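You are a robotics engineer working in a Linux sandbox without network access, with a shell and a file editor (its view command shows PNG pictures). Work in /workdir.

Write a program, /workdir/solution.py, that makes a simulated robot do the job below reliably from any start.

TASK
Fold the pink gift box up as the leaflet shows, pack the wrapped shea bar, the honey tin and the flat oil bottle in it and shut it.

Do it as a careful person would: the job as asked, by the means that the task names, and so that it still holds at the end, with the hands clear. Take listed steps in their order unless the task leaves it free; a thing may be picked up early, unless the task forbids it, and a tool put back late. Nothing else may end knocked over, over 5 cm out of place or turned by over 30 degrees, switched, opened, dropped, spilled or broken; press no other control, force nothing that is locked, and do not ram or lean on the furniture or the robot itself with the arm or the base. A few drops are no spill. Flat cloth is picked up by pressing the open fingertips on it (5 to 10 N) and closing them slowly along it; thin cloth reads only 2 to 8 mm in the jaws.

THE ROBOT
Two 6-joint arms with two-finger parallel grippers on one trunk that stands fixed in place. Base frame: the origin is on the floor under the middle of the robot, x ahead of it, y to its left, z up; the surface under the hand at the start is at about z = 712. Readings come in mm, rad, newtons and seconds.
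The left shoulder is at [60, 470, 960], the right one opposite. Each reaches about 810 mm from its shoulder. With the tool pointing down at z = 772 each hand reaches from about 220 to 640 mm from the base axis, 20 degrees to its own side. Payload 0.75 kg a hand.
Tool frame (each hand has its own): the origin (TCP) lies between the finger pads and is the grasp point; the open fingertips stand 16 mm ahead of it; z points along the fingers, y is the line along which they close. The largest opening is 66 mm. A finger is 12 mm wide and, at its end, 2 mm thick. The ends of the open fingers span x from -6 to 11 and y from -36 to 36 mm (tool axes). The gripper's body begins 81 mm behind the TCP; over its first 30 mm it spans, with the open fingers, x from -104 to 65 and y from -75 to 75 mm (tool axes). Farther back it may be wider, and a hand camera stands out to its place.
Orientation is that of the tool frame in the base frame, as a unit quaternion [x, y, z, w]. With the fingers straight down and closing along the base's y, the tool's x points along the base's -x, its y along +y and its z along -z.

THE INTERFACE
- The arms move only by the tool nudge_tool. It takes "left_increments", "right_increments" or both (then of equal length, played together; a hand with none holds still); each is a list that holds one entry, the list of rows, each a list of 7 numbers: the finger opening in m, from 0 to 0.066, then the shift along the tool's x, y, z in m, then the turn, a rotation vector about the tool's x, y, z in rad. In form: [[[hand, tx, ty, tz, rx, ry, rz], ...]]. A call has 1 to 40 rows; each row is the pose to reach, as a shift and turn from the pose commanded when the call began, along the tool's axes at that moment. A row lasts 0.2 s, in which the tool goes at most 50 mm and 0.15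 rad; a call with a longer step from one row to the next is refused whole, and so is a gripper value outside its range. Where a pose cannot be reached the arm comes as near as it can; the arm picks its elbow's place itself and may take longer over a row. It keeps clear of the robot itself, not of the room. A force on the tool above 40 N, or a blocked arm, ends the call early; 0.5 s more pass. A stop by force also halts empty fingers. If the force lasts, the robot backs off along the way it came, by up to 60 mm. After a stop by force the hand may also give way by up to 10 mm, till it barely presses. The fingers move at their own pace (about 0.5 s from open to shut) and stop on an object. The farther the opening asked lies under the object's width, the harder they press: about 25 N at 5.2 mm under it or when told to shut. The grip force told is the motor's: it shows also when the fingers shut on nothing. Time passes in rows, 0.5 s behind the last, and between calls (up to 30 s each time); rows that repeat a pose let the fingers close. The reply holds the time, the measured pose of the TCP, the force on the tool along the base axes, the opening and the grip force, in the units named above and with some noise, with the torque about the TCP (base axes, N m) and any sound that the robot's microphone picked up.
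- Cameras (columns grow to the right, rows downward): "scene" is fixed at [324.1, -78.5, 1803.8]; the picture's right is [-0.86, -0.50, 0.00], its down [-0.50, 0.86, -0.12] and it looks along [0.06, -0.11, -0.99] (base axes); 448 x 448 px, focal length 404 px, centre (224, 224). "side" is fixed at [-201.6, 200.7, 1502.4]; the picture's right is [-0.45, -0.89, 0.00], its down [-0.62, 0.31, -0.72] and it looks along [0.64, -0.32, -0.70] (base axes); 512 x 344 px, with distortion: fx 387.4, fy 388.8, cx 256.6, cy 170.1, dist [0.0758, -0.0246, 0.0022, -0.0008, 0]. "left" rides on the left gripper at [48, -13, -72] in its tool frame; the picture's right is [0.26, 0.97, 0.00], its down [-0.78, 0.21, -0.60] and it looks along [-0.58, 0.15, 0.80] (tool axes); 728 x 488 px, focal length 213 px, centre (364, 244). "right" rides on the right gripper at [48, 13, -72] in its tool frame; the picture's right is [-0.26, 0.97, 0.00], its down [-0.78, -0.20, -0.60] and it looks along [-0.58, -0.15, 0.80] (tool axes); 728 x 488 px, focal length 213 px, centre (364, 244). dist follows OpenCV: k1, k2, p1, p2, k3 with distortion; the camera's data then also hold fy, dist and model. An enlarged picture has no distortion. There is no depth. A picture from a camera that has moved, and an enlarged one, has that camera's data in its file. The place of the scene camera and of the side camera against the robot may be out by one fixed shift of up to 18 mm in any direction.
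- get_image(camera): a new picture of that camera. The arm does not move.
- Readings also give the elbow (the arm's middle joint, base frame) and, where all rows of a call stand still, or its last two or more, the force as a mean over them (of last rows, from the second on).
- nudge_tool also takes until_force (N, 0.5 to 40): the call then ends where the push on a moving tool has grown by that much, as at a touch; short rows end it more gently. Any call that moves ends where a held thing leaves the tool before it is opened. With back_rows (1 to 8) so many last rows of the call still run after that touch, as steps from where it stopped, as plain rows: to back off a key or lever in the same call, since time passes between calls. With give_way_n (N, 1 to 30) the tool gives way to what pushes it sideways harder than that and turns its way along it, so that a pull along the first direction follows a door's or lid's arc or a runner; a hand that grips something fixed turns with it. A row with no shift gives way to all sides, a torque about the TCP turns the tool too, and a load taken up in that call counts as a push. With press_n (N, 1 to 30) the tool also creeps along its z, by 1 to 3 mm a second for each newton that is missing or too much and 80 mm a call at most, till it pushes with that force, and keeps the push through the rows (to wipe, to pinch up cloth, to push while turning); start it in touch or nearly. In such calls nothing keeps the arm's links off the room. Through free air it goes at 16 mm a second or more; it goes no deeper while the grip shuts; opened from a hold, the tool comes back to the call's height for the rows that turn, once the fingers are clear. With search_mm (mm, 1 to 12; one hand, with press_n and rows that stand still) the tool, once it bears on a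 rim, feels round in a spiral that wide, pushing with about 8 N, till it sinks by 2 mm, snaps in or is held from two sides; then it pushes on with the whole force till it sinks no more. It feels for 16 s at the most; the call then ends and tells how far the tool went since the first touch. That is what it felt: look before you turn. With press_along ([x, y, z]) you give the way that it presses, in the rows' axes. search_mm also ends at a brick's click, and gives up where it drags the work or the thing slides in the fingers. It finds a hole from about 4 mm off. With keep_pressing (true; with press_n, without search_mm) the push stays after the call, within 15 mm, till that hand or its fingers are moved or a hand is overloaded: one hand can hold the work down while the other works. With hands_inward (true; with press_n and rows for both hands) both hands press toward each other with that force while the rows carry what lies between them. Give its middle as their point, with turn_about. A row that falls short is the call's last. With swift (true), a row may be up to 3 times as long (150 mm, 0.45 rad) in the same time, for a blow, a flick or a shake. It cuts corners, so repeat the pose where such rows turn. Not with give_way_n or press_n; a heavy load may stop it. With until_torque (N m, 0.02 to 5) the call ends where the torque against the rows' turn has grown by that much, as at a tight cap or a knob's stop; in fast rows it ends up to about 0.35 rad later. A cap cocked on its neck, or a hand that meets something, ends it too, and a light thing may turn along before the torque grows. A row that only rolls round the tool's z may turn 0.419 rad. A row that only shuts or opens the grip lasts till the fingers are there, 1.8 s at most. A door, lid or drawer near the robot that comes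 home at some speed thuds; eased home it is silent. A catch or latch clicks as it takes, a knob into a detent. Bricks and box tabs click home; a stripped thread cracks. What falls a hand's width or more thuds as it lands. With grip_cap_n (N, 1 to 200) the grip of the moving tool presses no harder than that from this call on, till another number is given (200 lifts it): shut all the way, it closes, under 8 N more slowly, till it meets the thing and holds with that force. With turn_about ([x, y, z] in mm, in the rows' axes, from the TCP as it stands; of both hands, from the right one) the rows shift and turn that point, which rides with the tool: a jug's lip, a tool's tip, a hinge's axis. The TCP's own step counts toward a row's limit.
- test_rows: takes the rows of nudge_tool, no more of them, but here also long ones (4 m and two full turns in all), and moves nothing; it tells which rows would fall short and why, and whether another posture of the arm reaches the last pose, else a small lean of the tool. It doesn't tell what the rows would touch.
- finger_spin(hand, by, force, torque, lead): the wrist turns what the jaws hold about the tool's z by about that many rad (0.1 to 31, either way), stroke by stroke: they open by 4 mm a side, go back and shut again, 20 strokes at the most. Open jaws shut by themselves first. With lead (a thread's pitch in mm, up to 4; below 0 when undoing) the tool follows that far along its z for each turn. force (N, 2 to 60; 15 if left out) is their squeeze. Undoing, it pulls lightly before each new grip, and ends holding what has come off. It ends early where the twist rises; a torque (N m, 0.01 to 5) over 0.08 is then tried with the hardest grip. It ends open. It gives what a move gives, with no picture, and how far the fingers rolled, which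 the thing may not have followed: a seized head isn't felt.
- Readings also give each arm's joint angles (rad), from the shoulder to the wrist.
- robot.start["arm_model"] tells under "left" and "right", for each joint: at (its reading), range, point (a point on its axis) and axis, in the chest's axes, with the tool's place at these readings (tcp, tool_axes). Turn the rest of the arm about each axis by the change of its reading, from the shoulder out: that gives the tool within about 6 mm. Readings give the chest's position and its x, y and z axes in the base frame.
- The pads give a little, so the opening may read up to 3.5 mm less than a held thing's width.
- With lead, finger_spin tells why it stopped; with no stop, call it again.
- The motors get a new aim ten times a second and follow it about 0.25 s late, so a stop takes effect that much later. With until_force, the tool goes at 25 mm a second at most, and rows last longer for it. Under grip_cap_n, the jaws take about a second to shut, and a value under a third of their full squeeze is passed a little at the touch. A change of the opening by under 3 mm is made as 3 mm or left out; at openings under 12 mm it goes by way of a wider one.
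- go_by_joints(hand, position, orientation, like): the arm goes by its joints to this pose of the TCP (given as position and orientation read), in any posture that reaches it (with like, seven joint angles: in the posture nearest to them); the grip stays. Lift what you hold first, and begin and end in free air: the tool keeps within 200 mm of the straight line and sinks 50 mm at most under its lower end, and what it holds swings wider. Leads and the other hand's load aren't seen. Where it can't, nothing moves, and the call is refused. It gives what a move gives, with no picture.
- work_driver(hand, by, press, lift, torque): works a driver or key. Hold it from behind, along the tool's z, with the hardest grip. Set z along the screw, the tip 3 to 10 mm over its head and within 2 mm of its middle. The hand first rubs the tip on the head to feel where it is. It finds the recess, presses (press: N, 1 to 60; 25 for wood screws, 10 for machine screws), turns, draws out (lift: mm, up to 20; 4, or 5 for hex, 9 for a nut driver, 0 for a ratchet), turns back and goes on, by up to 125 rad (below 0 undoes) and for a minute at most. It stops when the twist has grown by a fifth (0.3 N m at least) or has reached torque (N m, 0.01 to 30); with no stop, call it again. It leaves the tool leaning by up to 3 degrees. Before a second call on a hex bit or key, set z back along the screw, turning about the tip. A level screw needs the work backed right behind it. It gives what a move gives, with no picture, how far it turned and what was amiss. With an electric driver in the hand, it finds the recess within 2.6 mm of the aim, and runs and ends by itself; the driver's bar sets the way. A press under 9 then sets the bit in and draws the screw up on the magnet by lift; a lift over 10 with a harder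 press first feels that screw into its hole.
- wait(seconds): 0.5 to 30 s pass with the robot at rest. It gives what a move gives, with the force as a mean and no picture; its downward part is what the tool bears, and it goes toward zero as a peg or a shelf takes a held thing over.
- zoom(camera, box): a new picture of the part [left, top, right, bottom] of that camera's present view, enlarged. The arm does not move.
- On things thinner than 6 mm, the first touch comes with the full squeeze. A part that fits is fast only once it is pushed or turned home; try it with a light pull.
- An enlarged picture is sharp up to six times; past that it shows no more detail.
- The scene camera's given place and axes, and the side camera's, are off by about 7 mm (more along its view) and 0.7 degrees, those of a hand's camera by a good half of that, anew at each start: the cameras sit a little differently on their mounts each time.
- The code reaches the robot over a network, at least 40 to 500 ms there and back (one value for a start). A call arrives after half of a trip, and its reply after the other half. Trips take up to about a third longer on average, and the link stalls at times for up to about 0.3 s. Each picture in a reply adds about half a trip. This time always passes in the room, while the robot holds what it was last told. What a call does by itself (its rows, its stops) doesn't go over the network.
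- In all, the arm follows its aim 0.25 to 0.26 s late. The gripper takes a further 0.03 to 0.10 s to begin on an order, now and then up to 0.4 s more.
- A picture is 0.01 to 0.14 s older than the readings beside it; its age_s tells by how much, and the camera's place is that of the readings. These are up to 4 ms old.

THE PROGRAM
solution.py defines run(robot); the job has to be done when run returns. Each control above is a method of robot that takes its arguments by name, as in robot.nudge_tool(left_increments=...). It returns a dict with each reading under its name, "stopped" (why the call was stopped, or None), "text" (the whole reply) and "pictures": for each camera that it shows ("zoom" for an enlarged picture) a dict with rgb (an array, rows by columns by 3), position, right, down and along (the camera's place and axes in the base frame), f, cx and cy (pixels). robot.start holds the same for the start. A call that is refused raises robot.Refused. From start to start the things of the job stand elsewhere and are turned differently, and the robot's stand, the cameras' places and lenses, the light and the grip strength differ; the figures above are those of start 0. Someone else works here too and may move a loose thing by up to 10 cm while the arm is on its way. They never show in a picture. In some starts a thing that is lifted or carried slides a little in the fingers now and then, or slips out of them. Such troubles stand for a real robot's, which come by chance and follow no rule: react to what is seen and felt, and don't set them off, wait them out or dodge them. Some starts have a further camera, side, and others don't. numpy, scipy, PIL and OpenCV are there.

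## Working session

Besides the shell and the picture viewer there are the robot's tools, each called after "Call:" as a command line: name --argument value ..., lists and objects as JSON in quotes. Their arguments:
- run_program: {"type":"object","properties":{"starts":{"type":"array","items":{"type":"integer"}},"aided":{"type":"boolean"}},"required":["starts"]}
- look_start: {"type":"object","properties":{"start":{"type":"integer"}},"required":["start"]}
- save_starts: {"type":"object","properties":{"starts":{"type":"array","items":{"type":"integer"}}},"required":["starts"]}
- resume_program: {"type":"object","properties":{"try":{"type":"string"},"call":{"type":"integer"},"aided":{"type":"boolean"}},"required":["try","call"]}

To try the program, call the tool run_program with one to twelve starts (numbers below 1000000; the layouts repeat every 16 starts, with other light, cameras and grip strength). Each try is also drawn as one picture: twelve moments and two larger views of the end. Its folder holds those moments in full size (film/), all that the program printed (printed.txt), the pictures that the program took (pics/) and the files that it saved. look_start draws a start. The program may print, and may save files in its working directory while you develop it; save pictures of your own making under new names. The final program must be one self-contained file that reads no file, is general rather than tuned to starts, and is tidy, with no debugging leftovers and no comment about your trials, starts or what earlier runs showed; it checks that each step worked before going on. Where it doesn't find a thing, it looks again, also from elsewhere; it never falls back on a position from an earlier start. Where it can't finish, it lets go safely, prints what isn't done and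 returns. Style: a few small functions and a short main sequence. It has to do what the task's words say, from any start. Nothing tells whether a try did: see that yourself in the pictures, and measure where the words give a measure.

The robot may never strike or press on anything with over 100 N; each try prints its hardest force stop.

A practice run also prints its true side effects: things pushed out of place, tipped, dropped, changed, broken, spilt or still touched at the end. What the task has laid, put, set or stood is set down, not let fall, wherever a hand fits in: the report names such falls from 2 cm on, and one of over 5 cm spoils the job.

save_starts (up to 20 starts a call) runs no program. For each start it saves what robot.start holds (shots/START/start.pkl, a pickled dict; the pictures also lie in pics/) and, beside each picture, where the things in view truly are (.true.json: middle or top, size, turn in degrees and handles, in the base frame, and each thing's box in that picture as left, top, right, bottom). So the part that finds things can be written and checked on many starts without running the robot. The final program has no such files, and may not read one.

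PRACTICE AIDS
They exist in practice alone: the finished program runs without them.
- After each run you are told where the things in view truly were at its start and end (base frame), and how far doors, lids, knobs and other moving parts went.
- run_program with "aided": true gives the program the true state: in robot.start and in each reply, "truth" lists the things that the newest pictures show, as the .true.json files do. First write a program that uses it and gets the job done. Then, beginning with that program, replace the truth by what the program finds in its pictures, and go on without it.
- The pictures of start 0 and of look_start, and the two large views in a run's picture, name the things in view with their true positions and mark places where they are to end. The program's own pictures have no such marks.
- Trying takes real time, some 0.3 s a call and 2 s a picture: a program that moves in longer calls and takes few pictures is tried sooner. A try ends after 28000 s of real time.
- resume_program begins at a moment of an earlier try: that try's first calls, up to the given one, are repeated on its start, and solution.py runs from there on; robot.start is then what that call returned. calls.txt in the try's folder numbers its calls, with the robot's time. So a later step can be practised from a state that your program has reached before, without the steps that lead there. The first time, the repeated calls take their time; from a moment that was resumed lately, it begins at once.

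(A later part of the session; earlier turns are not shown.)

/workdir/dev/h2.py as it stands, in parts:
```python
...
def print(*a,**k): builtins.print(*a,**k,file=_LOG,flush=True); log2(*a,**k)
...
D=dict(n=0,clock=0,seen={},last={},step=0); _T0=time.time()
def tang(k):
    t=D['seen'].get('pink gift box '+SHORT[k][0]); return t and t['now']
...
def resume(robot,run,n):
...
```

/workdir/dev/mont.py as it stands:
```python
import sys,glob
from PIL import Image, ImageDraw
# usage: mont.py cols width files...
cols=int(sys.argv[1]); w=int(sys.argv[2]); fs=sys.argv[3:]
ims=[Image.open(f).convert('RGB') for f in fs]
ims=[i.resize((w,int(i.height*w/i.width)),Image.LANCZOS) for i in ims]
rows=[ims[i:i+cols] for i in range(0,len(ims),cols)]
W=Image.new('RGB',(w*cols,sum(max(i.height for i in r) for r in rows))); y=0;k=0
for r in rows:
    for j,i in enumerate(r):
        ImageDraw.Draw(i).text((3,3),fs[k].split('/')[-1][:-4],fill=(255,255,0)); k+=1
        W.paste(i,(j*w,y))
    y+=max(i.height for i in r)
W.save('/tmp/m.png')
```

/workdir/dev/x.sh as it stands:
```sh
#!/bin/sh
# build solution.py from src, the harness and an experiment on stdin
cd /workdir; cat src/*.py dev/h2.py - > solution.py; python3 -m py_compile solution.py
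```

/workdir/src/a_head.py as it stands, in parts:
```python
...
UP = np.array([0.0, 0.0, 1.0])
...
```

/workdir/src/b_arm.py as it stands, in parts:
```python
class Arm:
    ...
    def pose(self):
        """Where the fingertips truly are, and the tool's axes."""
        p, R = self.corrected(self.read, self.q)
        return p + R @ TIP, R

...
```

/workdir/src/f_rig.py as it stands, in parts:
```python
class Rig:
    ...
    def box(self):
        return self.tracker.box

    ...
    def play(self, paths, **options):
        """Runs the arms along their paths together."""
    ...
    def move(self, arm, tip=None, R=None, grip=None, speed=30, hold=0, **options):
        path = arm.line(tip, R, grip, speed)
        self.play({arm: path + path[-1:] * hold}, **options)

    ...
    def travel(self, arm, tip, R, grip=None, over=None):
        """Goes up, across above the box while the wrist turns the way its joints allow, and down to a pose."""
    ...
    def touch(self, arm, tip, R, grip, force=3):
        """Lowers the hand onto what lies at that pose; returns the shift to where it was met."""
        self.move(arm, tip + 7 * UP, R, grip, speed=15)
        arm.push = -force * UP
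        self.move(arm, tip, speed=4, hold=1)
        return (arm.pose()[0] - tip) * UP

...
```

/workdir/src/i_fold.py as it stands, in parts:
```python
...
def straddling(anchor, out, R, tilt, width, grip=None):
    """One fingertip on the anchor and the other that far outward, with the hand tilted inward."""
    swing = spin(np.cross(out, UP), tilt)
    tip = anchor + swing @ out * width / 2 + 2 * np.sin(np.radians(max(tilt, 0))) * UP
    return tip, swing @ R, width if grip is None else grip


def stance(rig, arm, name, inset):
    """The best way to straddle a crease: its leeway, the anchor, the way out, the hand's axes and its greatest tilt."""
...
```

```bash
cd /workdir; for s in 15 0; do sed -n '/===== 2/,$p' runs/059_start$s/log.txt | cut -c1-190; echo; done; grep -h "   pin" runs/059_start*/log2.txt | tr -d '\n'
```

```text
===== 2 fetch_blank call 68 201s real 77s (432 -93 713 y178 t0)
68 220s look right RS LS (432 -89 y178) err [0.1 3.2] 0.2 RS=-0/0 LS=-0/0
73 233s look right RS (432 -90 y178) err [0.3 2.1] 0.1 RS=-0/0
77 257s stroke right RS 0 
89 266s look right RS (434 -90 y178) err [0.2 2.7] -0.1 RS=-1/0
93 291s stroke right RS 0 
105 300s look right RS (435 -89 y178) err [-0.1  2.2] 0.1 RS=12/12
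109 325s stroke right RS 12 
121 334s look right RS (439 -87 y177) err [-0.2  4.4] 0.4 RS=25/23
125 375s stroke right RS 25 1 
146 384s look right RS (457 -89 y177) err [-2.1  3.2] 0.6 RS=33/32
150 416s stroke right RS 33 1 
165 427s look right RS (475 -92 y176) err [-2.3  2.5] 0.6 RS=64/62
169 430s look right (475 -91 y176) err [-2.5  3.1] 0.8 RS=71/62
171 456s pinch_and_lead right  66 56 
   fit 179 False 27/189 in 0.53 ar 0.39 s 2
177 465s look right (386 -102 y180) err [-2.1  2.7] 0.8 RS=71/62
===== 3 fold_sides call 179 465s real 196s (389 -105 714 y179 t0) RS=62
180 474s look left (385 -101 y180) err [-3.8  3.9] 0.9
182 489s hold left -150 
187 498s look right RS (387 -101 y180) err [-1.2  3.1] 0.5 RS=66/62
191 531s crease right RS 66 
203 550s look right RS (394 -98 y182) err [-2.8  2.7] 0.9 RS=77/79
208 559s look right LS (395 -98 y182) err [-1.3  2.6] 0.7 LS=-0/0
212 591s stroke right LS 0 
225 605s look right LS (393 -98 y181) err [-2.   2.7] 0.2 LS=10/12
229 631s stroke right LS 10 
241 644s look right LS (385 -98 y179) err [-1.4  2.3] 1.1 LS=27/26
245 677s stroke right LS 27 1 
260 691s look right LS (385 -98 y179) err [-1.9  2.3] 0.8 LS=66/65
264 718s crease right LS 66 
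276 729s look right LS (381 -98 y179) err [-2.9  2.3] 1.6 LS=80/81
===== 4 fold_ears call 280 729s real 363s (384 -101 714 y177 t0) LS=81 RS=79
284 749s look right (383 -102 y178) err [-1.3 -0.4] 0.2 RS=87/79
286 774s pinch_and_lead right  66 56 
292 777s look right (362 -101 y180) err [ -3.9 -78.7] 1.2
294 797s pinch_and_lead right  66 56 
   fit 302 False 30/102 in 0.05 ar 0.15 s 1
300 800s look right (371 45 y171) err [-2.4  3.8] 0.2
302 822s pinch_and_lead right  66 56 
   fit 311 False 43/235 in 0.15 ar 0.23 s 7
308 832s look right (363 -23 y180) err [-0.8  2.6] 0.6
312 842s look left (360 -21 y179) err [-3.9  4.6] 0.4
314 855s hold left -150 
318 865s look right RBE (361 -23 y179) err [-2.6  2.5] 0.4 RBE=2/0
322 894s pinch_and_lead right  40 18 
329 901s look right RBE (361 -23 y179) err [-1.2  2. ] 0.4 RBE=67/81
333 925s pinch_and_lead right  40 18 
340 932s look right RBE (361 -23 y179) err [-1.2  1.5] 0.3 RBE=66/85
344 956s pinch_and_lead right  40 18 
351 963s look right RBE (362 -22 y179) err [-2.   2.1] 0.3 RBE=60/87
355 988s pinch_and_lead right  40 18 
Trouble turning the ears in an ear does not stay in
373 1023s look right (358 -16 y181) err [-1.7 -0.7] 0.6
376 1033s look left (357 -13 y181) err [-2.6  2.8] 0.7
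378 1052s hold left -150 
383 1060s look right RBE (358 -14 y180) err [-1.6  2.9] 0.3 RBE=61/88
387 1090s pinch_and_lead right  40 18 
394 1097s look right RBE (358 -14 y180) err [-1.7  2. ] 0.2 RBE=61/88
398 1122s pinch_and_lead right  40 18 
405 1130s look right RBE (358 -12 y180) err [-1.5  2.3] 0.4 RBE=61/88
409 1157s pinch_and_lead right  40 18 
416 1164s look right RBE (358 -12 y180) err [-1.3  1.3] 0.2 RBE=55/88
420 1189s pinch_and_lead right  40 18 
Trouble turning the ears in an ear does not stay in
GAVE UP
===== end call 438 1219s real 620s (357 -6 714 y-179 t0) LS=80 RS=78 RBE=88

===== 2 fetch_blank call 85 208s real 83s (268 -178 713 y-177 t0)
85 230s look right RS LS (265 -179 y183) err [-2.6 -1. ] -0.3 RS=97/-0 LS=0/0
91 239s look right LS (267 -177 y183) err [-0.7  0.2] -0.3 RS=99/-0 LS=-0/0
95 260s stroke right LS 0 
107 267s look right LS (261 -177 y182) err [-0.   0.1] 0.1 RS=99/0 LS=2/2
111 289s stroke right LS 2 
123 297s look right LS (248 -179 y182) err [0.8 0.1] -0.4 RS=99/0 LS=20/18
127 stroke right LS 20 1 RAISED Stopped('stopped in row 2 (right hand): the force on the tool passed its limit at 40 N (the readings are from after the  (229 -182 713 y-179 t0) LS=30
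Trouble bringing the blank within reach stopped in row 2 (right hand): the force on the tool passed its limit at 40 N (the readings are from
153 358s look right RS LS (227 -181 y181) err [1.6 0.8] 0.3 RS=110/0 LS=32/30
158 365s look right LS (227 -181 y181) err [1.2 0.1] 0.2 RS=110/0 LS=32/30
   TEXT 171 ["right hand out of reach, approached as far as the arm can: row 7 (row 7: the arm would meet the robot's body; short by 10.0 mm and 0.087 rad)"]
   TEXT 172 ["right hand out of reach, approached as far as the arm can: row 1 (row 1: the arm would meet the robot's body; short by 31.0 mm and 0.087 rad)"]
   TEXT 173 ["right hand out of reach, approached as far as the arm can: row 1 (row 1: the arm would meet the robot's body; short by 32.0 mm and 0.087 rad)"]
   TEXT 175 ["right hand out of reach, approached as far as the arm can: row 1 (row 1: the arm would meet the robot's body; short by 17.0 mm and 0.105 rad)"]
   TEXT 177 ["right hand out of reach, approached as far as the arm can: row 1 (row 1: the arm would meet the robot's body; short by 11.0 mm and 0.017 rad)"]
162 393s stroke right LS 32 1 
   TEXT 178 ["right hand out of reach, approached as far as the arm can: row 1 (row 1: the arm would meet the robot's body; short by 18.0 mm and 0.0 rad)"]
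   TEXT 180 ["right hand out of reach, approached as far as the arm can: row 3 (row 3: the arm would meet the robot's body; short by 11.0 mm and 0.087 rad)"]
   fit 185 False 17/332 in 4.91 ar 0.22 s 7
   fit 185 False 4/246 in 4.73 ar 0.28 s 0
   fit 189 False 10/338 in 0.09 ar 0.61 s 5
   fit 189 False 33/380 in 0.69 ar 0.58 s 3
   fit 191 False 0/136 in 747.00 ar 0.00 s 0
   fit 193 False 21/161 in 0.00 ar 0.42 s 1
   fit 198 False 0/0 in 0.00 ar 0.00 s 0
177 look right LS RAISED Failed('the box is not to be seen') (315 -464 931 y-70 t48) LS=60 RS=1 LFE=-1 RFE=1 FW=-2 WT=-1 IW=-1 BW=-24 LID=-62 FLAP=1
Trouble bringing the blank within reach the box is not to be seen
GAVE UP
===== end call 205 447s real 211s (346 -360 789 y-77 t28) LS=60 RS=1 LFE=-1 RFE=1 FW=2 WT=1 IW=1 BW=-19 LID=-51 FLAP=1

   pin 2.3 3.3 -0.8   pin 2.4 2.9 -0.4   pin 1.9 2.8 -0.8   pin 2.0 2.7 -0.6   pin 0.9 1.6 -0.7   pin 0.7 1.6 -0.8   pin 1.1 1.6 -0.4   pin 0.8 1.5 -0.6   pin 1.0 1.7 -0.6   pin 1.2 1.8 -0.6   pin 1.3 2.0 -0.6   pin 0.9 1.0 -0.1   pin 1.0 1.3 -0.3   pin 1.4 1.5 -0.1   pin 1.4 1.4 -0.1   pin 1.1 1.3 -0.2   pin 1.1 1.2 -0.0   pin -0.7 -0.4 -0.3   pin -0.3 -0.7 0.3   pin -0.2 -0.2 0.1   pin -0.2 -0.4 0.1   pin -0.3 -0.2 -0.1   pin -1.2 -0.6 -0.5   pin -1.2 -0.1 -0.9   pin -0.8 -0.0 -0.7
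```

```bash
cd /workdir; sed -n '/===== 2/,$p' runs/059_start11/log.txt | cut -c1-170
```

```text
===== 2 fetch_blank call 82 198s real 79s (337 -211 713 y-33 t0)
82 217s look right RS LS (332 -213 y327) err [-4.2 -2.1] 0.4 RS=-1/0 LS=1/0
87 230s look right LS (333 -212 y327) err [-3.8 -1.6] 0.4 LS=-1/0
91 251s stroke right LS 0 
103 258s look right LS (338 -213 y327) err [-4.4 -1.6] 0.4 LS=-0/1
107 279s stroke right LS 0 
119 287s look right LS (343 -214 y327) err [-4.5 -1.4] 0.4 LS=-0/1
123 308s stroke right LS 0 
135 316s look right LS (348 -216 y328) err [-5.1 -1. ] 0.6 LS=-1/0
139 337s stroke right LS 0 
151 345s look right LS (354 -218 y328) err [-5.4 -1.4] -0.1 LS=1/2
155 366s stroke right LS 1 
167 374s look right LS (359 -219 y328) err [-5.3 -0.6] 0.2 LS=14/17
171 395s stroke right LS 14 
183 403s look right LS (364 -221 y328) err [-4.7 -1. ] 0.4 LS=32/30
187 430s stroke right LS 32 1 
202 438s look right LS (372 -223 y329) err [-5.2 -0.9] 0.6 LS=64/64
206 441s look right (372 -223 y329) err [-5.7 -0.4] 0.5
208 461s pinch_and_lead right  66 56 
   fit 216 False 8/169 in 0.27 ar 0.14 s 1
   fit 216 False 36/162 in 0.07 ar 0.08 s 4
   fit 218 False 15/174 in 0.29 ar 0.06 s 5
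   fit 218 False 40/152 in 0.07 ar 0.07 s 2
214 481s look right (386 -108 y180) err [-6.8 -1.5] 0.1
===== 3 fold_sides call 222 481s real 213s (393 -107 714 y-180 t0) LS=64
223 491s look left (386 -107 y180) err [-6.2 -0.7] 0.3
225 501s hold left -150 
229 508s look right RS (385 -107 y180) err [-7.2 -0.6] -0.1 RS=-0/0
233 540s stroke right RS 0 
246 558s look right RS (385 -106 y180) err [-7.2  0.2] 0.3 RS=-1/0
251 589s stroke right RS 0 
264 608s look right RS (385 -106 y180) err [-6.6  0.4] 0.2 RS=-0/1
269 639s stroke right RS 0 
282 657s look right RS (384 -105 y180) err [-7.1  0.1] 0.5 RS=11/15
287 688s stroke right RS 11 
300 701s look right RS (385 -106 y180) err [-6.9 -0.6] 0.1 RS=19/23
304 745s stroke right RS 19 1 
326 758s look right RS (389 -104 y181) err [-6.6 -0.4] 0.1 RS=26/31
330 796s stroke right RS 26 1 
346 808s look right RS (389 -104 y181) err [-6.5 -0.1] 0.2 RS=60/59
350 crease right RS 60 RAISED Stopped('stopped in row 2 (right hand): the force on the tool passed its limit at 41 N (the readings are from after the  (397 -103 713 y-179
Trouble raising the sides stopped in row 2 (right hand): the force on the tool passed its limit at 41 N (the readings are from
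374 871s look left (418 -103 y179) err [-7.6 -0.7] 0.7 RFE=1/-8 RBE=1/-8
376 885s hold left -150 
381 911s look right RS (418 -102 y179) err [-7.5  0.8] 0.6 RS=82/82 RFE=-0/-8 RBE=-0/-8
387 918s look right LS (418 -102 y179) err [-7.2  0.2] 0.7 RFE=-0/-8 RBE=-1/-8 LS=63/63
391 943s crease right LS 63 
403 950s look right LS (411 -102 y178) err [-10.6  -0.9] 0.6 RFE=-1/-8 RBE=-1/-8 LS=78/79
===== 4 fold_ears call 407 950s real 496s (422 -102 714 y177 t0) LS=79 RS=82 LFE=-1 RFE=-8 RBE=-8
411 966s look right (413 -101 y177) err [-8.4  0.3] 0.2 RFE=-1/-8 RBE=-1/-8
413 984s pinch_and_lead right  66 56 
   fit 421 False 40/103 in 0.02 ar 0.25 s 19
419 987s look right (362 -21 y180) err [-7.5  1.8] -0.2 RFE=-1/-8 RBE=-1/-8
423 1002s look left (361 -23 y180) err [-8.4 -0.5] -0.3 RFE=-1/-8
425 1013s hold left -150 
429 1021s look right RBE (362 -23 y180) err [-7.8 -0.2] -0.3 RBE=-5/-8
433 1048s pinch_and_lead right  40 18 
440 1053s look right RBE (362 -23 y180) err [-7.8 -0.3] -0.4 RBE=48/81
444 1075s pinch_and_lead right  40 18 
451 1081s look right RBE (364 -21 y179) err [-5.9  0.1] -0.8 RFE=-0/-8 RBE=54/86
455 1103s pinch_and_lead right  40 18 
462 1108s look right RBE (362 -22 y180) err [-7.2 -0.7] -0.5 RFE=-0/-8 RBE=51/87
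466 1130s pinch_and_lead right  40 18 
Trouble turning the ears in an ear does not stay in
484 1161s look right (357 -14 y181) err [-7.2 -2.5] -0.0 RFE=-1/-8
486 1182s pinch_and_lead right  66 56 
492 1185s look right (363 -13 y180) err [-7.2  4.1] -0.3 RFE=-1/-8
494 1202s pinch_and_lead right  66 56 
500 1205s look right (362 -20 y180) err [-8.1  5.1] 0.4 RFE=-1/-8
504 1219s look left (364 -24 y180) err [-7.  1.] 0.2 RFE=-1/-8
506 1235s hold left -150 
511 1243s look right RBE (365 -26 y180) err [-5.3 -0.5] -0.1 RFE=-1/-8 RBE=59/91
515 1270s pinch_and_lead right  40 18 
522 1275s look right RBE (363 -25 y180) err [-8.6  0.3] 0.1 RFE=-1/-8 RBE=56/91
526 1297s pinch_and_lead right  40 18 
533 1302s look right RBE (364 -25 y180) err [-7.1 -0.7] -0.1 RFE=-1/-8 RBE=54/91
537 1324s pinch_and_lead right  40 18 
544 1329s look right RBE (366 -24 y179) err [-5.9 -0.3] -0.5 RFE=-1/-8 RBE=67/91 LS=84/78
548 1350s pinch_and_lead right  40 18 
Trouble turning the ears in an ear does not stay in
GAVE UP
===== end call 566 1376s real 713s (368 -14 714 y-179 t0) LS=78 RS=81 RFE=-8 RBE=91
```

```bash
cd /workdir; awk '$1>=91 && $1<=102 || $1>=155 && $1<=166 || $1>=233 && $1<=245' runs/059_start11/log2.txt | grep -v travel | cut -c1-170; echo; awk '$1>=77 && $1<=104 || $1>=125 && $1<=165' runs/059_start15/log2.txt | grep -v travel | cut -c1-170
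```

```text
93 R 238s touch/pin [-110.5   42.8   10.4] e [ 0.3 -1.2 -0.2] F [-2 -1  1] w 65.6 0N 
94 R 239s touch/pin [-110.5   41.8    4.5] e [ 0.3 -2.2  0.9] F [-2 -3 13] w 65.6 0N 
95 R 240s touch/pin [-110.3   40.3    6.9] e [ 0.3 -3.7 -3.6] F [ 0 -1 -3] w 65.6 0N 
96 R 241s touch/pin [-109.6   41.4    5.1] e [ 1.  -2.6  1.6] F [-3 -7 14] w 65.3 0N 
97 R 243s pin/stroke [-98.7  43.6   4.3] e [-1.  -0.4  0.4] F [ 2  4 -3] w 65.6 0N (340 -213 714 y-33 t0)
98 R 244s pin/stroke [-99.4  41.5   3.1] e [-1.6 -2.5 -0.5] F [-2  0 27] w 65.6 0N (340 -213 713 y-33 t0)
99 R 246s stroke/fold_flap [-98.9  41.4   3.4] e [-3.2 -2.6 -0.2] F [-2  1 23] w 64.5 10N LS=1
100 R 248s stroke/fold_flap [-87.5  41.6  16.5] e [ 2.9 -2.4 -3.5] F [-3 -5 23] w 48.8 0N 
101 R 249s stroke/fold_flap [-92.1  44.5  22. ] e [1.3 0.5 0.2] F [ 3  2 -1] w 66.0 0N (343 -212 713 y-33 t0)
102 R 250s withdraw/stroke [-92.6  45.1  23.3] e [0.7 1.1 1.6] F [ 1  1 -3] w 66.0 0N 
91 251s stroke right LS 0 
157 R 352s touch/pin [-111.1   -0.7   11.5] e [-0.3 -0.7  0.9] F [ 0 -1  1] w 66.0 0N 
158 R 354s touch/pin [-111.1   -3.8    4.6] e [-0.3 -3.8  1. ] F [-3 -4 14] w 66.0 0N 
159 R 355s touch/pin [-110.7   -4.5    7.2] e [-0.1 -4.5 -3.3] F [ 1  2 -2] w 66.0 0N 
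160 R 356s touch/pin [-110.    -4.7    5.1] e [ 0.7 -4.7  1.7] F [-4 -7 18] w 65.6 0N 
161 R 358s pin/stroke [-98.    0.3   5.9] e [-0.3  0.3  2. ] F [-1 -2  1] w 66.0 0N (364 -219 714 y-32 t0)
162 R 359s pin/stroke [-97.7  -1.3   3.3] e [-0.6 -1.3 -0.4] F [-2  1 29] w 65.8 0N (364 -219 713 y-32 t0)
163 R 360s stroke/fold_flap [-97.5  -1.3   3.4] e [-2.4 -1.3 -0.2] F [-3  1 27] w 65.3 10N 
164 R 363s stroke/fold_flap [-91.6  -1.2  19.3] e [-1.9 -1.2 -0.8] F [-6 -5 28] w 59.4 8N LS=44
165 R 364s stroke/fold_flap [-93.5   0.2  22.3] e [-0.8  0.2  0.4] F [ 1  2 -2] w 66.0 0N (365 -219 713 y-32 t0) LS=17
166 R 365s withdraw/stroke [-93.7   0.4  23.5] e [-1.   0.4  1.6] F [ 1  0 -2] w 66.0 0N 
155 366s stroke right LS 1 
236 R 527s touch/pin [112.1   3.    9.6] e [ 1.3  3.  -1. ] F [-2 -2  2] w 66.0 0N 
237 R 528s touch/pin [112.    2.7   4.5] e [1.2 2.7 0.9] F [-4 -4 13] w 65.6 0N (393 -107 713 y-180 t0)
238 R 529s touch/pin [113.1   3.9   6.9] e [ 2.5  3.9 -3.6] F [ 2  3 -2] w 66.0 0N (393 -107 714 y-180 t0)
239 R 530s touch/pin [112.9   3.6   4.5] e [2.3 3.6 1. ] F [-2 -7 16] w 66.0 0N 
240 R 532s pin/stroke [107.   -0.6   3.4] e [ 9.3 -0.6 -0.2] F [-7 -5  8] w 66.0 0N 
241 R 533s pin/stroke [107.3  -0.1   2.6] e [ 1.2 -0.1 -0.7] F [-1  1 20] w 66.0 0N (393 -107 713 y-180 t0)
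242 R 535s stroke/fold_flap [104.4  -0.5   3. ] e [ 0.3 -0.5 -0.3] F [-3 -1 24] w 60.5 9N 
243 R 537s stroke/fold_flap [95.3 -0.7 16.1] e [-3.5 -0.7 -3.7] F [-2 -3 21] w 48.8 0N 
244 R 538s stroke/fold_flap [100.4  -0.8  21.7] e [-1.3 -0.8  0.3] F [ 3  4 -2] w 66.0 0N (393 -107 714 y-180 t0)
245 R 539s withdraw/stroke [101.6  -0.4  22.9] e [-0.1 -0.4  1.4] F [ 0  0 -2] w 66.0 0N 
233 540s stroke right RS 0 

79 R 240s touch/pin [111.8   4.4   8.1] e [ 1.   4.4 -2.5] F [-2 -3  1] w 65.9 0N 
80 R 242s touch/pin [111.2   4.1   2.9] e [ 0.4  4.1 -0.7] F [-2 -3 12] w 65.5 0N 
81 R 243s touch/pin [114.5   3.2   4.4] e [ 3.9  3.2 -6.1] F [ 3  4 -3] w 65.9 0N 
82 R 245s touch/pin [113.5   2.6   3.1] e [ 2.9  2.6 -0.4] F [-4 -5 14] w 65.9 0N 
83 R 247s pin/stroke [104.4  -1.6   1.8] e [ 6.7 -1.6 -0.3] F [-5 -4  7] w 65.9 0N 
84 R 248s pin/stroke [104.2  -0.6   1.5] e [ 0.7 -0.6 -0.3] F [ 0  1 24] w 65.9 0N 
85 R 250s stroke/fold_flap [103.3  -0.6   1.7] e [ 1.8 -0.6 -0.2] F [-2 -1 23] w 63.2 9N RS=1
86 R 253s stroke/fold_flap [93.5 -1.1 15.2] e [-2.7 -1.1 -3.1] F [-3 -2 23] w 50.3 0N RS=0
87 R 254s stroke/fold_flap [98.4 -0.4 20. ] e [-0.7 -0.4  0. ] F [ 4  4 -1] w 65.9 0N (434 -93 713 y178 t0)
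88 R 255s withdraw/stroke [99.6  0.  22.3] e [0.5 0.  2.3] F [ 0  0 -1] w 65.9 0N 
89 R 257s withdraw/stroke [83.3 -0.7 46.2] e [-1.7 -0.7  2.1] F [ 0  1 -2] w 65.9 0N 
77 257s stroke right RS 0 
89 266s look right RS (434 -90 y178) err [0.2 2.7] -0.1 RS=-1/0
95 R 274s touch/pin [111.1   3.6   9.9] e [ 0.3  3.6 -0.7] F [-1 -1  0] w 65.9 0N 
96 R 275s touch/pin [111.4   4.7   3.3] e [ 0.6  4.7 -0.3] F [-3 -4 11] w 65.9 0N 
97 R 277s touch/pin [114.3   3.7   5.3] e [ 3.7  3.7 -5.1] F [ 2  3 -2] w 65.9 0N 
98 R 278s touch/pin [114.1   4.4   2.7] e [ 3.5  4.4 -0.7] F [-2 -5 12] w 65.9 0N 
99 R 281s pin/stroke [107.1  -0.6   2.3] e [ 9.4 -0.6  0.2] F [-6 -7 10] w 65.9 0N 
100 R 282s pin/stroke [107.2   0.1   0.9] e [ 1.   0.1 -0.8] F [ 0  1 22] w 65.9 0N 
101 R 284s stroke/fold_flap [104.9   0.6   1.4] e [ 0.8  0.6 -0.4] F [-2 -1 24] w 60.1 10N (433 -93 713 y178 t0) RS=1
102 R 286s stroke/fold_flap [96.3 -0.1 14.5] e [-2.6 -0.1 -3.8] F [-2 -3 21] w 47.6 0N RS=12
103 R 288s stroke/fold_flap [101.6   0.2  19.8] e [-0.1  0.2 -0.2] F [ 5  4 -2] w 65.9 0N (436 -92 713 y178 t0)
104 R 290s withdraw/stroke [101.7  -1.1  23.2] e [-0.  -1.1  3.2] F [ 3  4 -2] w 65.9 0N 
93 291s stroke right RS 0 
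127 R 342s touch/pin [106.4   0.7  10.4] e [ 0.3  0.7 -0.2] F [-1  0  2] w 65.9 0N 
128 R 344s touch/pin [107.1   2.7   3.4] e [ 0.9  2.7 -0.2] F [-2 -3 13] w 65.5 0N 
129 R 345s touch/pin [108.5   4.    5.2] e [ 2.5  4.  -5.3] F [ 2  4 -2] w 65.9 0N (440 -92 714 y177 t0)
130 R 347s touch/pin [108.1   4.9   3.1] e [ 2.1  4.9 -0.4] F [-3 -7 15] w 65.9 0N 
131 R 349s pin/stroke [101.1  -1.5   2.4] e [ 8.  -1.5  0.1] F [-5 -3  6] w 65.9 0N 
132 R 350s pin/stroke [101.1  -0.6   1.5] e [ 0.9 -0.6 -0.5] F [ 0  1 25] w 65.9 0N (440 -92 713 y177 t0)
133 R 352s stroke/fold_flap [98.5 -1.   1.8] e [ 0.3 -1.  -0.3] F [-3 -3 24] w 60.1 10N RS=24
134 R 355s stroke/fold_flap [90.2 -1.2 15.6] e [ 0.1 -1.2 -1.3] F [-6 -6 26] w 50.3 8N RS=69
135 R 356s close_over/stroke [93.2 -1.8 14. ] e [ 6.8 -1.8 -0.7] F [-9 -8 25] w 42.1 9N (448 -93 713 y177 t0) RS=61
136 R 358s close_over/stroke [90.9 -4.1 15.1] e [ 8.1 -4.1  2.4] F [-11  -8  27] w 36.3 17N (453 -92 713 y176 t0) RS=60
137 R 360s close_over/stroke [90.1 -4.6 15.9] e [ 9.8 -4.6  4.6] F [-13 -10  28] w 34.7 21N (453 -91 713 y176 t0) RS=62
138 R 361s close_over/stroke [89.9 -4.8 15.9] e [10.3 -4.8  5. ] F [-10  -7  27] w 34.7 21N (454 -91 713 y176 t0)
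139 R 362s close_over/stroke [89.7 -4.9 15.9] e [10.1 -4.9  5. ] F [-10  -6  27] w 34.7 21N 
140 R 364s close_over/stroke [89.6 -5.2 15.9] e [10.  -5.2  5. ] F [-10  -7  27] w 34.7 21N 
141 R 365s close_over/stroke [89.5 -5.3 15.9] e [ 9.9 -5.3  5. ] F [-9 -5 27] w 34.7 21N 
142 R 367s close_over/stroke [89.3 -5.4 15.9] e [ 9.7 -5.4  5. ] F [-9 -6 27] w 34.3 20N 
144 R 373s stroke/fold_flap [95.  -0.1 20. ] e [-0.7 -0.1 -0.2] F [ 5  4 -1] w 65.9 0N (460 -93 713 y176 t0) RS=32
145 R 374s withdraw/stroke [95.4 -0.7 22.6] e [-0.4 -0.7  2.5] F [ 4  4 -2] w 65.9 0N 
146 R 375s withdraw/stroke [81.7 -1.3 47.1] e [-0.1 -1.3  2.6] F [ 1  1 -2] w 65.9 0N 
125 375s stroke right RS 25 1 
146 384s look right RS (457 -89 y177) err [-2.1  3.2] 0.6 RS=33/32
152 R 391s touch/pin [104.4   2.    8.7] e [ 1.5  2.  -1.9] F [-2 -3  2] w 65.9 0N 
153 R 393s touch/pin [103.7   2.9   3.3] e [ 0.8  2.9 -0.3] F [-3 -2 12] w 65.5 0N 
154 R 394s touch/pin [106.9   3.8   4.6] e [ 4.1  3.8 -5.8] F [ 4  5 -1] w 65.9 0N 
155 R 396s touch/pin [106.6   4.5   3.2] e [ 3.8  4.5 -0.2] F [-4 -7 14] w 65.9 0N 
156 R 398s pin/stroke [95.4 -1.9  2.5] e [ 5.6 -1.9  0.2] F [-6 -4  6] w 65.9 0N 
157 R 400s pin/stroke [95.2 -1.5  1.5] e [ 0.8 -1.5 -0.5] F [-2 -2 23] w 65.9 0N 
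158 R 402s stroke/fold_flap [89.9 -1.2  1.7] e [-2.5 -1.2 -0.4] F [ 2  3 21] w 54.6 4N RS=44
159 R 405s stroke/fold_flap [81.  -1.4 13.4] e [-3.4 -1.4 -3.6] F [-2 -3 21] w 41.7 0N RS=89
160 R 406s close_over/stroke [78.3 -1.3 10.7] e [ 1.4 -1.3 -1.9] F [-6 -5 20] w 29.2 0N RS=102
161 R 408s close_over/stroke [76.4 -1.4  8.8] e [ 3.  -1.4 -1.8] F [-7 -6 22] w 22.6 0N RS=108
163 R 414s stroke/fold_flap [88.9 -0.6 20. ] e [-1.2 -0.6 -0.2] F [ 5  4 -1] w 65.9 0N (478 -95 713 y175 t0) RS=62
164 R 415s withdraw/stroke [90.7 -0.8 22.3] e [ 0.6 -0.8  2. ] F [ 2  1 -3] w 65.9 0N (478 -95 714 y175 t0)
165 R 417s withdraw/stroke [75.1 -1.1 46.2] e [-0.9 -1.1  1.7] F [-2 -2  0] w 65.9 0N 
150 416s stroke right RS 33 1 
165 427s look right RS (475 -92 y176) err [-2.3  2.5] 0.6 RS=64/62
```

```bash
cd /workdir; grep -n -A32 "def stroke\|def lift_flap\|def pivot" runs/055_start15/solution.py | head -90; ls runs | tail -40 | tr '\n' ' '
```

```text
316:def stroke(rig, arm, crease, out, length, angle, first=-2.0, squeeze=11, press=24, top=30, overfold=None):
317-    """Pins the card behind a crease with one fingertip and lifts the flap's edge with the other by tilting the hand."""
318-    reach, rise = length * np.cos(np.radians(angle)), length * np.sin(np.radians(angle))
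319-    inset = min(64 - reach, 34)
320-    anchor = crease - inset * out + 3 * UP
321-    R = axes(-UP, out)
322-    while True:
323-        sweep = [pinch_pose(anchor, out, R, tilt, 66, 66) for tilt in (-5, 5, 15, top)]
324-        roll = best_roll(arm, sweep)
325-        if arm.room(rolled(sweep, roll)) > 0.03 or top < 16:
326-            break
327-        top -= 2
328-    R = R @ roll
329-    landing = anchor + 4 * out + 2.2 * UP
330-    rig.travel(arm, *pinch_pose(landing + (15 + rise) * UP, out, R, -4.5, 66, 66))
331-    anchor = anchor + touch(rig, arm, pinch_pose(landing, out, R, -4.5, 66, 66)) * UP
332-    arm.push = 0 * UP
333-    rig.move(arm, *pinch_pose(anchor + 2.2 * UP - 3 * out, out, R, -4.5, 66, 66), speed=4)
334-    arm.push = -press * UP
335-    anchor = anchor - out
336-    width = inset + reach
337-    rig.play({arm: [pinch_pose(anchor - 2 * out, out, R, first, 66, 66)] * 2})
338-    path = [pinch_pose(anchor, out, R, first, width - 2, width - 10)] * 2
339-    for tilt in np.linspace(4, top, 5):
340-        lead = np.arcsin(min(0.7, (rise + inset * np.sin(np.radians(tilt))) / length))
341-        width = length * np.cos(lead) + inset * np.cos(np.radians(tilt)) - 2
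342-        path.append(pinch_pose(anchor, out, R, tilt, width, width - 10))
343-    rig.play({arm: path}, grip_cap_n=squeeze)
344-    if overfold:
345-        last = inset * np.sin(np.radians(overfold)) / np.sin(np.radians(overfold - top)) + 4
346-        rig.play({arm: [pinch_pose(anchor, out, R, top, w, w - 2) for w in np.linspace(width - 8, last, 8)]})
347-        rig.call("wait", seconds=3)
348-    width = arm.width
033_start15 034_start15 035_start15 036_start15 037_start15 038_start15 039_start15 040_start15 041_start15 042_start15 043_start15 044_start15 045_start15 046_start15 047_start15 048_start15 049_start15 050_start15 051_start15 052_start15 053_start15 054_start15 055_start15 056_start0 056_start1 056_start11 056_start12 056_start13 056_start2 056_start4 056_start6 056_start8 056_start9 057_start0 057_start11 057_start15 058_start11 059_start0 059_start11 059_start15 
```

```bash
cd /workdir; dev/x.sh <<'E'
def run(robot):
    g=resume(robot,'059_start11',91); arm=g.right; name=('side',-1); L=48.3; inset=15.7
    b0=np.array(D['seen']['pink gift box']['centre'][:2]); e0=g.box.origin[:2].copy()
    for t0,sq,push in ((-1.2,11,22),(-2.6,11,22),(-2.6,18,22),(-2.6,25,28),(-1.2,18,22),(-2.6,7,22),(-3.5,14,22),(-2.6,14,14)):
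        g.tracker.state[42:44]=e0+np.array(D['seen']['pink gift box']['centre'][:2])-b0
        _, anchor, out, R, top = stance(g, arm, name, inset)
        g.travel(arm, *straddling(anchor+5*out+20*UP, out, R, -5, 66), over=730)
        anchor=anchor+g.touch(arm,*straddling(anchor+5*out+2.8*UP,out,R,-5,66),6)
        arm.push=-2*UP
        g.move(arm,*straddling(anchor-2*out+2.2*UP,out,R,-4.5,66),speed=3,hold=1)
        anchor = anchor + out * (out @ (arm.pose()[0] - arm.aim[0]) - 3)
        arm.push=-push*UP
        g.play({arm:[straddling(anchor,out,R,t0,66)]*2})
        g.play({arm:[straddling(anchor,out,R,t0,62,50)]*4},grip_cap_n=sq)
        s='t0 %.1f sq %d push %d: w %.1f %dN a %.1f |'%(t0,sq,push,arm.width,arm.squeeze,tang(name)); w=arm.width
        g.play({arm:[straddling(anchor,out,R,t,w-1,50) for t in (3,7,11)]})
        for k in range(4):
            s+=' w %.1f %dN a %.1f tilt %.1f|'%(arm.width,arm.squeeze,tang(name),np.degrees(np.arcsin(abs(arm.pose()[1][2,1]))))
            g.play({arm:[arm.aim]*5})
        print(s)
        arm.push=0*UP
        g.play({arm:[straddling(anchor+4*UP,out,R,11,66)]*3})
E
```

```text
(no output)
```

Call:
resume_program --try "059_start11" --call 91 --aided true

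```text
start 11: the program ran to its end; ended at 374 s after 96 calls; force stops 0; side effects: none; picture: runs/060_start11/film.png
truly, at the start (base frame, mm): pink gift box middle [337.0, -211.0, 713.0], turned -33.0 degrees; wrapped shea bar middle [250.0, 22.0, 722.0], turned 174.0 degrees; pink gift box inside top [338.0, -210.0, 715.0], turned -33.0 degrees; honey tin middle [364.0, 112.0, 722.0], turned 56.0 degrees; flat oil bottle middle [506.0, 66.0, 721.0], turned 43.0 degrees; pink gift box back wall middle [389.0, -131.0, 713.0], turned to -0.0 degrees (shut 90.0, open 0.0); pink gift box right back ear middle [482.0, -191.0, 713.0], turned to 0.0 degrees (shut 90.0, open 0.0); pink gift box right side middle [430.0, -271.0, 713.0], turned to 0.0 degrees (shut 90.0, open 0.0); pink gift box left back ear middle [296.0, -71.0, 713.0], turned to 0.0 degrees (shut 90.0, open 0.0); pink gift box left side middle [244.0, -151.0, 713.0], turned to 0.0 degrees (shut 90.0, open 0.0); pink gift box lid middle [438.0, -55.0, 713.0], turned to 0.0 degrees (shut 90.0, open 0.0); pink gift box front wall middle [285.0, -291.0, 713.0], turned to -0.0 degrees (shut 90.0, open 0.0); blue dish middle [346.0, 220.0, 719.0], turned 0.0 degrees; pink gift box right lid wing middle [524.0, -107.0, 713.0], turned to 0.0 degrees (shut 90.0, open 0.0); pink gift box left lid wing middle [356.0, 2.0, 713.0], turned to 0.0 degrees (shut 90.0, open 0.0); pink gift box wall top middle [270.0, -314.0, 713.0], turned to -0.0 degrees (shut 90.0, open 0.0)
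truly, at the end (base frame, mm): pink gift box middle [371.0, -229.0, 713.0], turned -30.0 degrees; wrapped shea bar middle [505.0, 260.0, 722.0], turned -117.0 degrees; pink gift box inside top [372.0, -227.0, 715.0], turned -30.0 degrees; honey tin middle [507.0, 179.0, 722.0], turned -166.0 degrees; flat oil bottle middle [549.0, 102.0, 721.0], turned 51.0 degrees; pink gift box left side middle [276.0, -174.0, 718.0], turned to 10.0 degrees (shut 90.0, open 0.0); pink gift box left back ear middle [323.0, -91.0, 718.0], turned to 0.1 degrees (shut 90.0, open 0.0); pink gift box left front ear middle [227.0, -258.0, 718.0], turned to -0.0 degrees (shut 90.0, open 0.0); pink gift box back wall middle [419.0, -146.0, 714.0], turned to 0.0 degrees (shut 90.0, open 0.0); pink gift box front wall middle [323.0, -312.0, 714.0], turned to 0.2 degrees (shut 90.0, open 0.0); pink gift box wall top middle [310.0, -335.0, 714.0], turned to -0.1 degrees (shut 90.0, open 0.0); pink gift box left lid wing middle [379.0, -15.0, 714.0], turned to 0.1 degrees (shut 90.0, open 0.0); pink gift box inner wall middle [296.0, -359.0, 714.0], turned to -0.1 degrees (shut 90.0, open 0.0); pink gift box lid middle [464.0, -67.0, 714.0], turned to -0.0 degrees (shut 90.0, open 0.0); pink gift box right side middle [467.0, -284.0, 714.0], turned to 0.3 degrees (shut 90.0, open 0.0); pink gift box right back ear middle [514.0, -201.0, 714.0], turned to 0.1 degrees (shut 90.0, open 0.0)
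truly, parts that move: pink gift box back wall turns from 90 (shut) to 0 (open) degrees: -0 at the start, -0 to 0.2 on the way, 0 at the end; pink gift box right back ear turns from 90 (shut) to 0 (open) degrees: 0 at the start, 0 to 0.1 on the way, 0.1 at the end; pink gift box right side turns from 90 (shut) to 0 (open) degrees: 0 at the start, 0 to 0.4 on the way, 0.3 at the end; pink gift box left back ear turns from 90 (shut) to 0 (open) degrees: 0 at the start, 0 to 0.2 on the way, 0.1 at the end; pink gift box left side turns from 90 (shut) to 0 (open) degrees: 0 at the start, 0 to 26.4 on the way, 10 at the end; pink gift box lid turns from 90 (shut) to 0 (open) degrees: 0 at the start, -0.2 to 0 on the way, -0 at the end; pink gift box front wall turns from 90 (shut) to 0 (open) degrees: -0 at the start, -0 to 0.7 on the way, 0.2 at the end; pink gift box right lid wing turns from 90 (shut) to 0 (open) degrees: 0 at the start, 0 to 0 on the way, 0 at the end
```

```bash
cd /workdir; cat $(ls -d runs/* | tail -1)/log.txt
```

```text
t0 -1.2 sq 11 push 22: w 64.9 9N a 0.2 | w 51.3 0N a 0.1 tilt 10.6| w 51.3 0N a 0.1 tilt 10.6| w 51.0 0N a 0.1 tilt 10.7| w 51.0 0N a 0.1 tilt 10.7|
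t0 -2.6 sq 11 push 22: w 64.2 8N a 0.3 | w 62.9 8N a 17.2 tilt 10.3| w 62.9 9N a 17.5 tilt 10.5| w 62.7 10N a 17.5 tilt 10.7| w 62.7 8N a 17.5 tilt 10.7|
t0 -2.6 sq 18 push 22: w 61.8 15N a 4.5 | w 53.2 9N a 20.1 tilt 10.9| w 53.2 9N a 20.1 tilt 10.8| w 53.0 9N a 20.1 tilt 10.9| w 53.0 9N a 20.1 tilt 10.9|
t0 -2.6 sq 25 push 28: w 57.9 19N a 6.3 | w 51.9 8N a 21.5 tilt 10.7| w 51.9 8N a 21.7 tilt 10.8| w 51.9 7N a 21.7 tilt 10.9| w 51.9 8N a 21.7 tilt 10.9|
t0 -1.2 sq 18 push 22: w 64.5 16N a 7.4 | w 53.0 8N a 22.1 tilt 11.1| w 53.0 8N a 22.1 tilt 11.1| w 53.0 8N a 22.1 tilt 11.1| w 53.0 8N a 22.1 tilt 11.1|
t0 -2.6 sq 7 push 22: w 62.7 7N a 7.5 | w 60.7 7N a 25.2 tilt 10.8| w 60.7 7N a 25.2 tilt 10.8| w 60.7 7N a 25.2 tilt 10.9| w 60.7 7N a 25.2 tilt 10.9|
t0 -3.5 sq 14 push 22: w 51.7 4N a 9.7 | w 50.4 1N a 25.0 tilt 10.8| w 50.4 0N a 25.1 tilt 11.0| w 50.4 0N a 25.1 tilt 11.0| w 50.4 0N a 25.1 tilt 11.0|
t0 -2.6 sq 14 push 14: w 61.2 12N a 9.6 | w 54.8 11N a 26.4 tilt 10.9| w 53.2 10N a 26.0 tilt 11.0| w 53.2 9N a 26.0 tilt 11.1| w 53.2 9N a 26.0 tilt 11.1|
```

```bash
cd /workdir; grep -n "get_image" runs/059_start15/calls.txt | sed -n '1,200p' | awk '{print $1,$2}' | tr '\n' ' ' | cut -c1-900; ls runs/059_start15/pics/*.png | sed 's/.*\///' | tr '\n' ' ' | cut -c1-2000
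```

```text
9:9 26.2 11:11 30.9 13:13 40.4 15:15 45.0 17:17 50.8 19:19 56.9 22:22 72.3 24:24 76.4 26:26 84.7 28:28 89.8 30:30 97.2 32:32 105.9 36:36 124.1 42:42 141.1 53:53 168.3 60:60 188.2 71:71 216.0 73:73 221.3 75:75 227.1 77:77 233.5 91:91 260.3 93:93 267.0 107:107 294.6 109:109 301.1 123:123 328.7 125:125 335.3 148:148 378.6 150:150 384.6 167:167 422.5 169:169 427.6 171:171 431.3 179:179 466.0 182:182 474.5 189:189 494.3 191:191 498.4 205:205 534.4 208:208 550.9 210:210 555.2 212:212 559.8 227:227 596.6 229:229 605.4 243:243 636.0 245:245 645.1 262:262 682.8 264:264 692.4 278:278 722.1 280:280 729.8 286:286 749.7 294:294 777.9 302:302 801.0 311:311 833.0 314:314 843.2 320:320 860.3 322:322 865.5 331:331 897.9 333:333 901.8 342:342 929.0 344:344 933.0 353:353 960.3 355:355 964.3 375:375 1024.3 378:378 1034.2 385:385 1057.5 387:387 1061.4 396:396 1094.3 398:398 1098.3 407:407 1126.2 409:409 1131
000_left.png 000_right.png 000_scene.png 000_side.png 009_zoom.png 012_left.png 014_left.png 018_left.png 020_left.png 024_left.png 027_left.png 032_right.png 034_right.png 037_right.png 040_right.png 043_right.png 046_right.png 049_zoom.png 052_left.png 060_left.png 069_zoom.png 073_left.png 082_left.png 091_zoom.png 095_right.png 097_right.png 100_right.png 102_right.png 118_right.png 121_right.png 136_right.png 139_right.png 154_right.png 157_right.png 182_right.png 184_right.png 203_right.png 205_right.png 207_right.png 217_right.png 220_left.png 228_right.png 230_right.png 245_right.png 249_right.png 251_right.png 253_right.png 269_right.png 271_right.png 286_right.png 289_right.png 307_right.png 309_right.png 324_right.png 326_right.png 332_right.png 341_right.png 349_right.png 359_right.png 362_left.png 369_right.png 371_right.png 381_right.png 383_right.png 392_right.png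 394_right.png 404_right.png 406_right.png 427_right.png 430_left.png 438_right.png 440_right.png 449_right.png 451_right.png 461_right.png 463_right.png 472_right.png 474_right.png 
```

```bash
cd /workdir/runs/059_start15/pics; python3 /workdir/dev/mont.py 3 600 369_right.png 371_right.png 381_right.png 383_right.png 341_right.png 349_right.png
```

```text
(no output)
```

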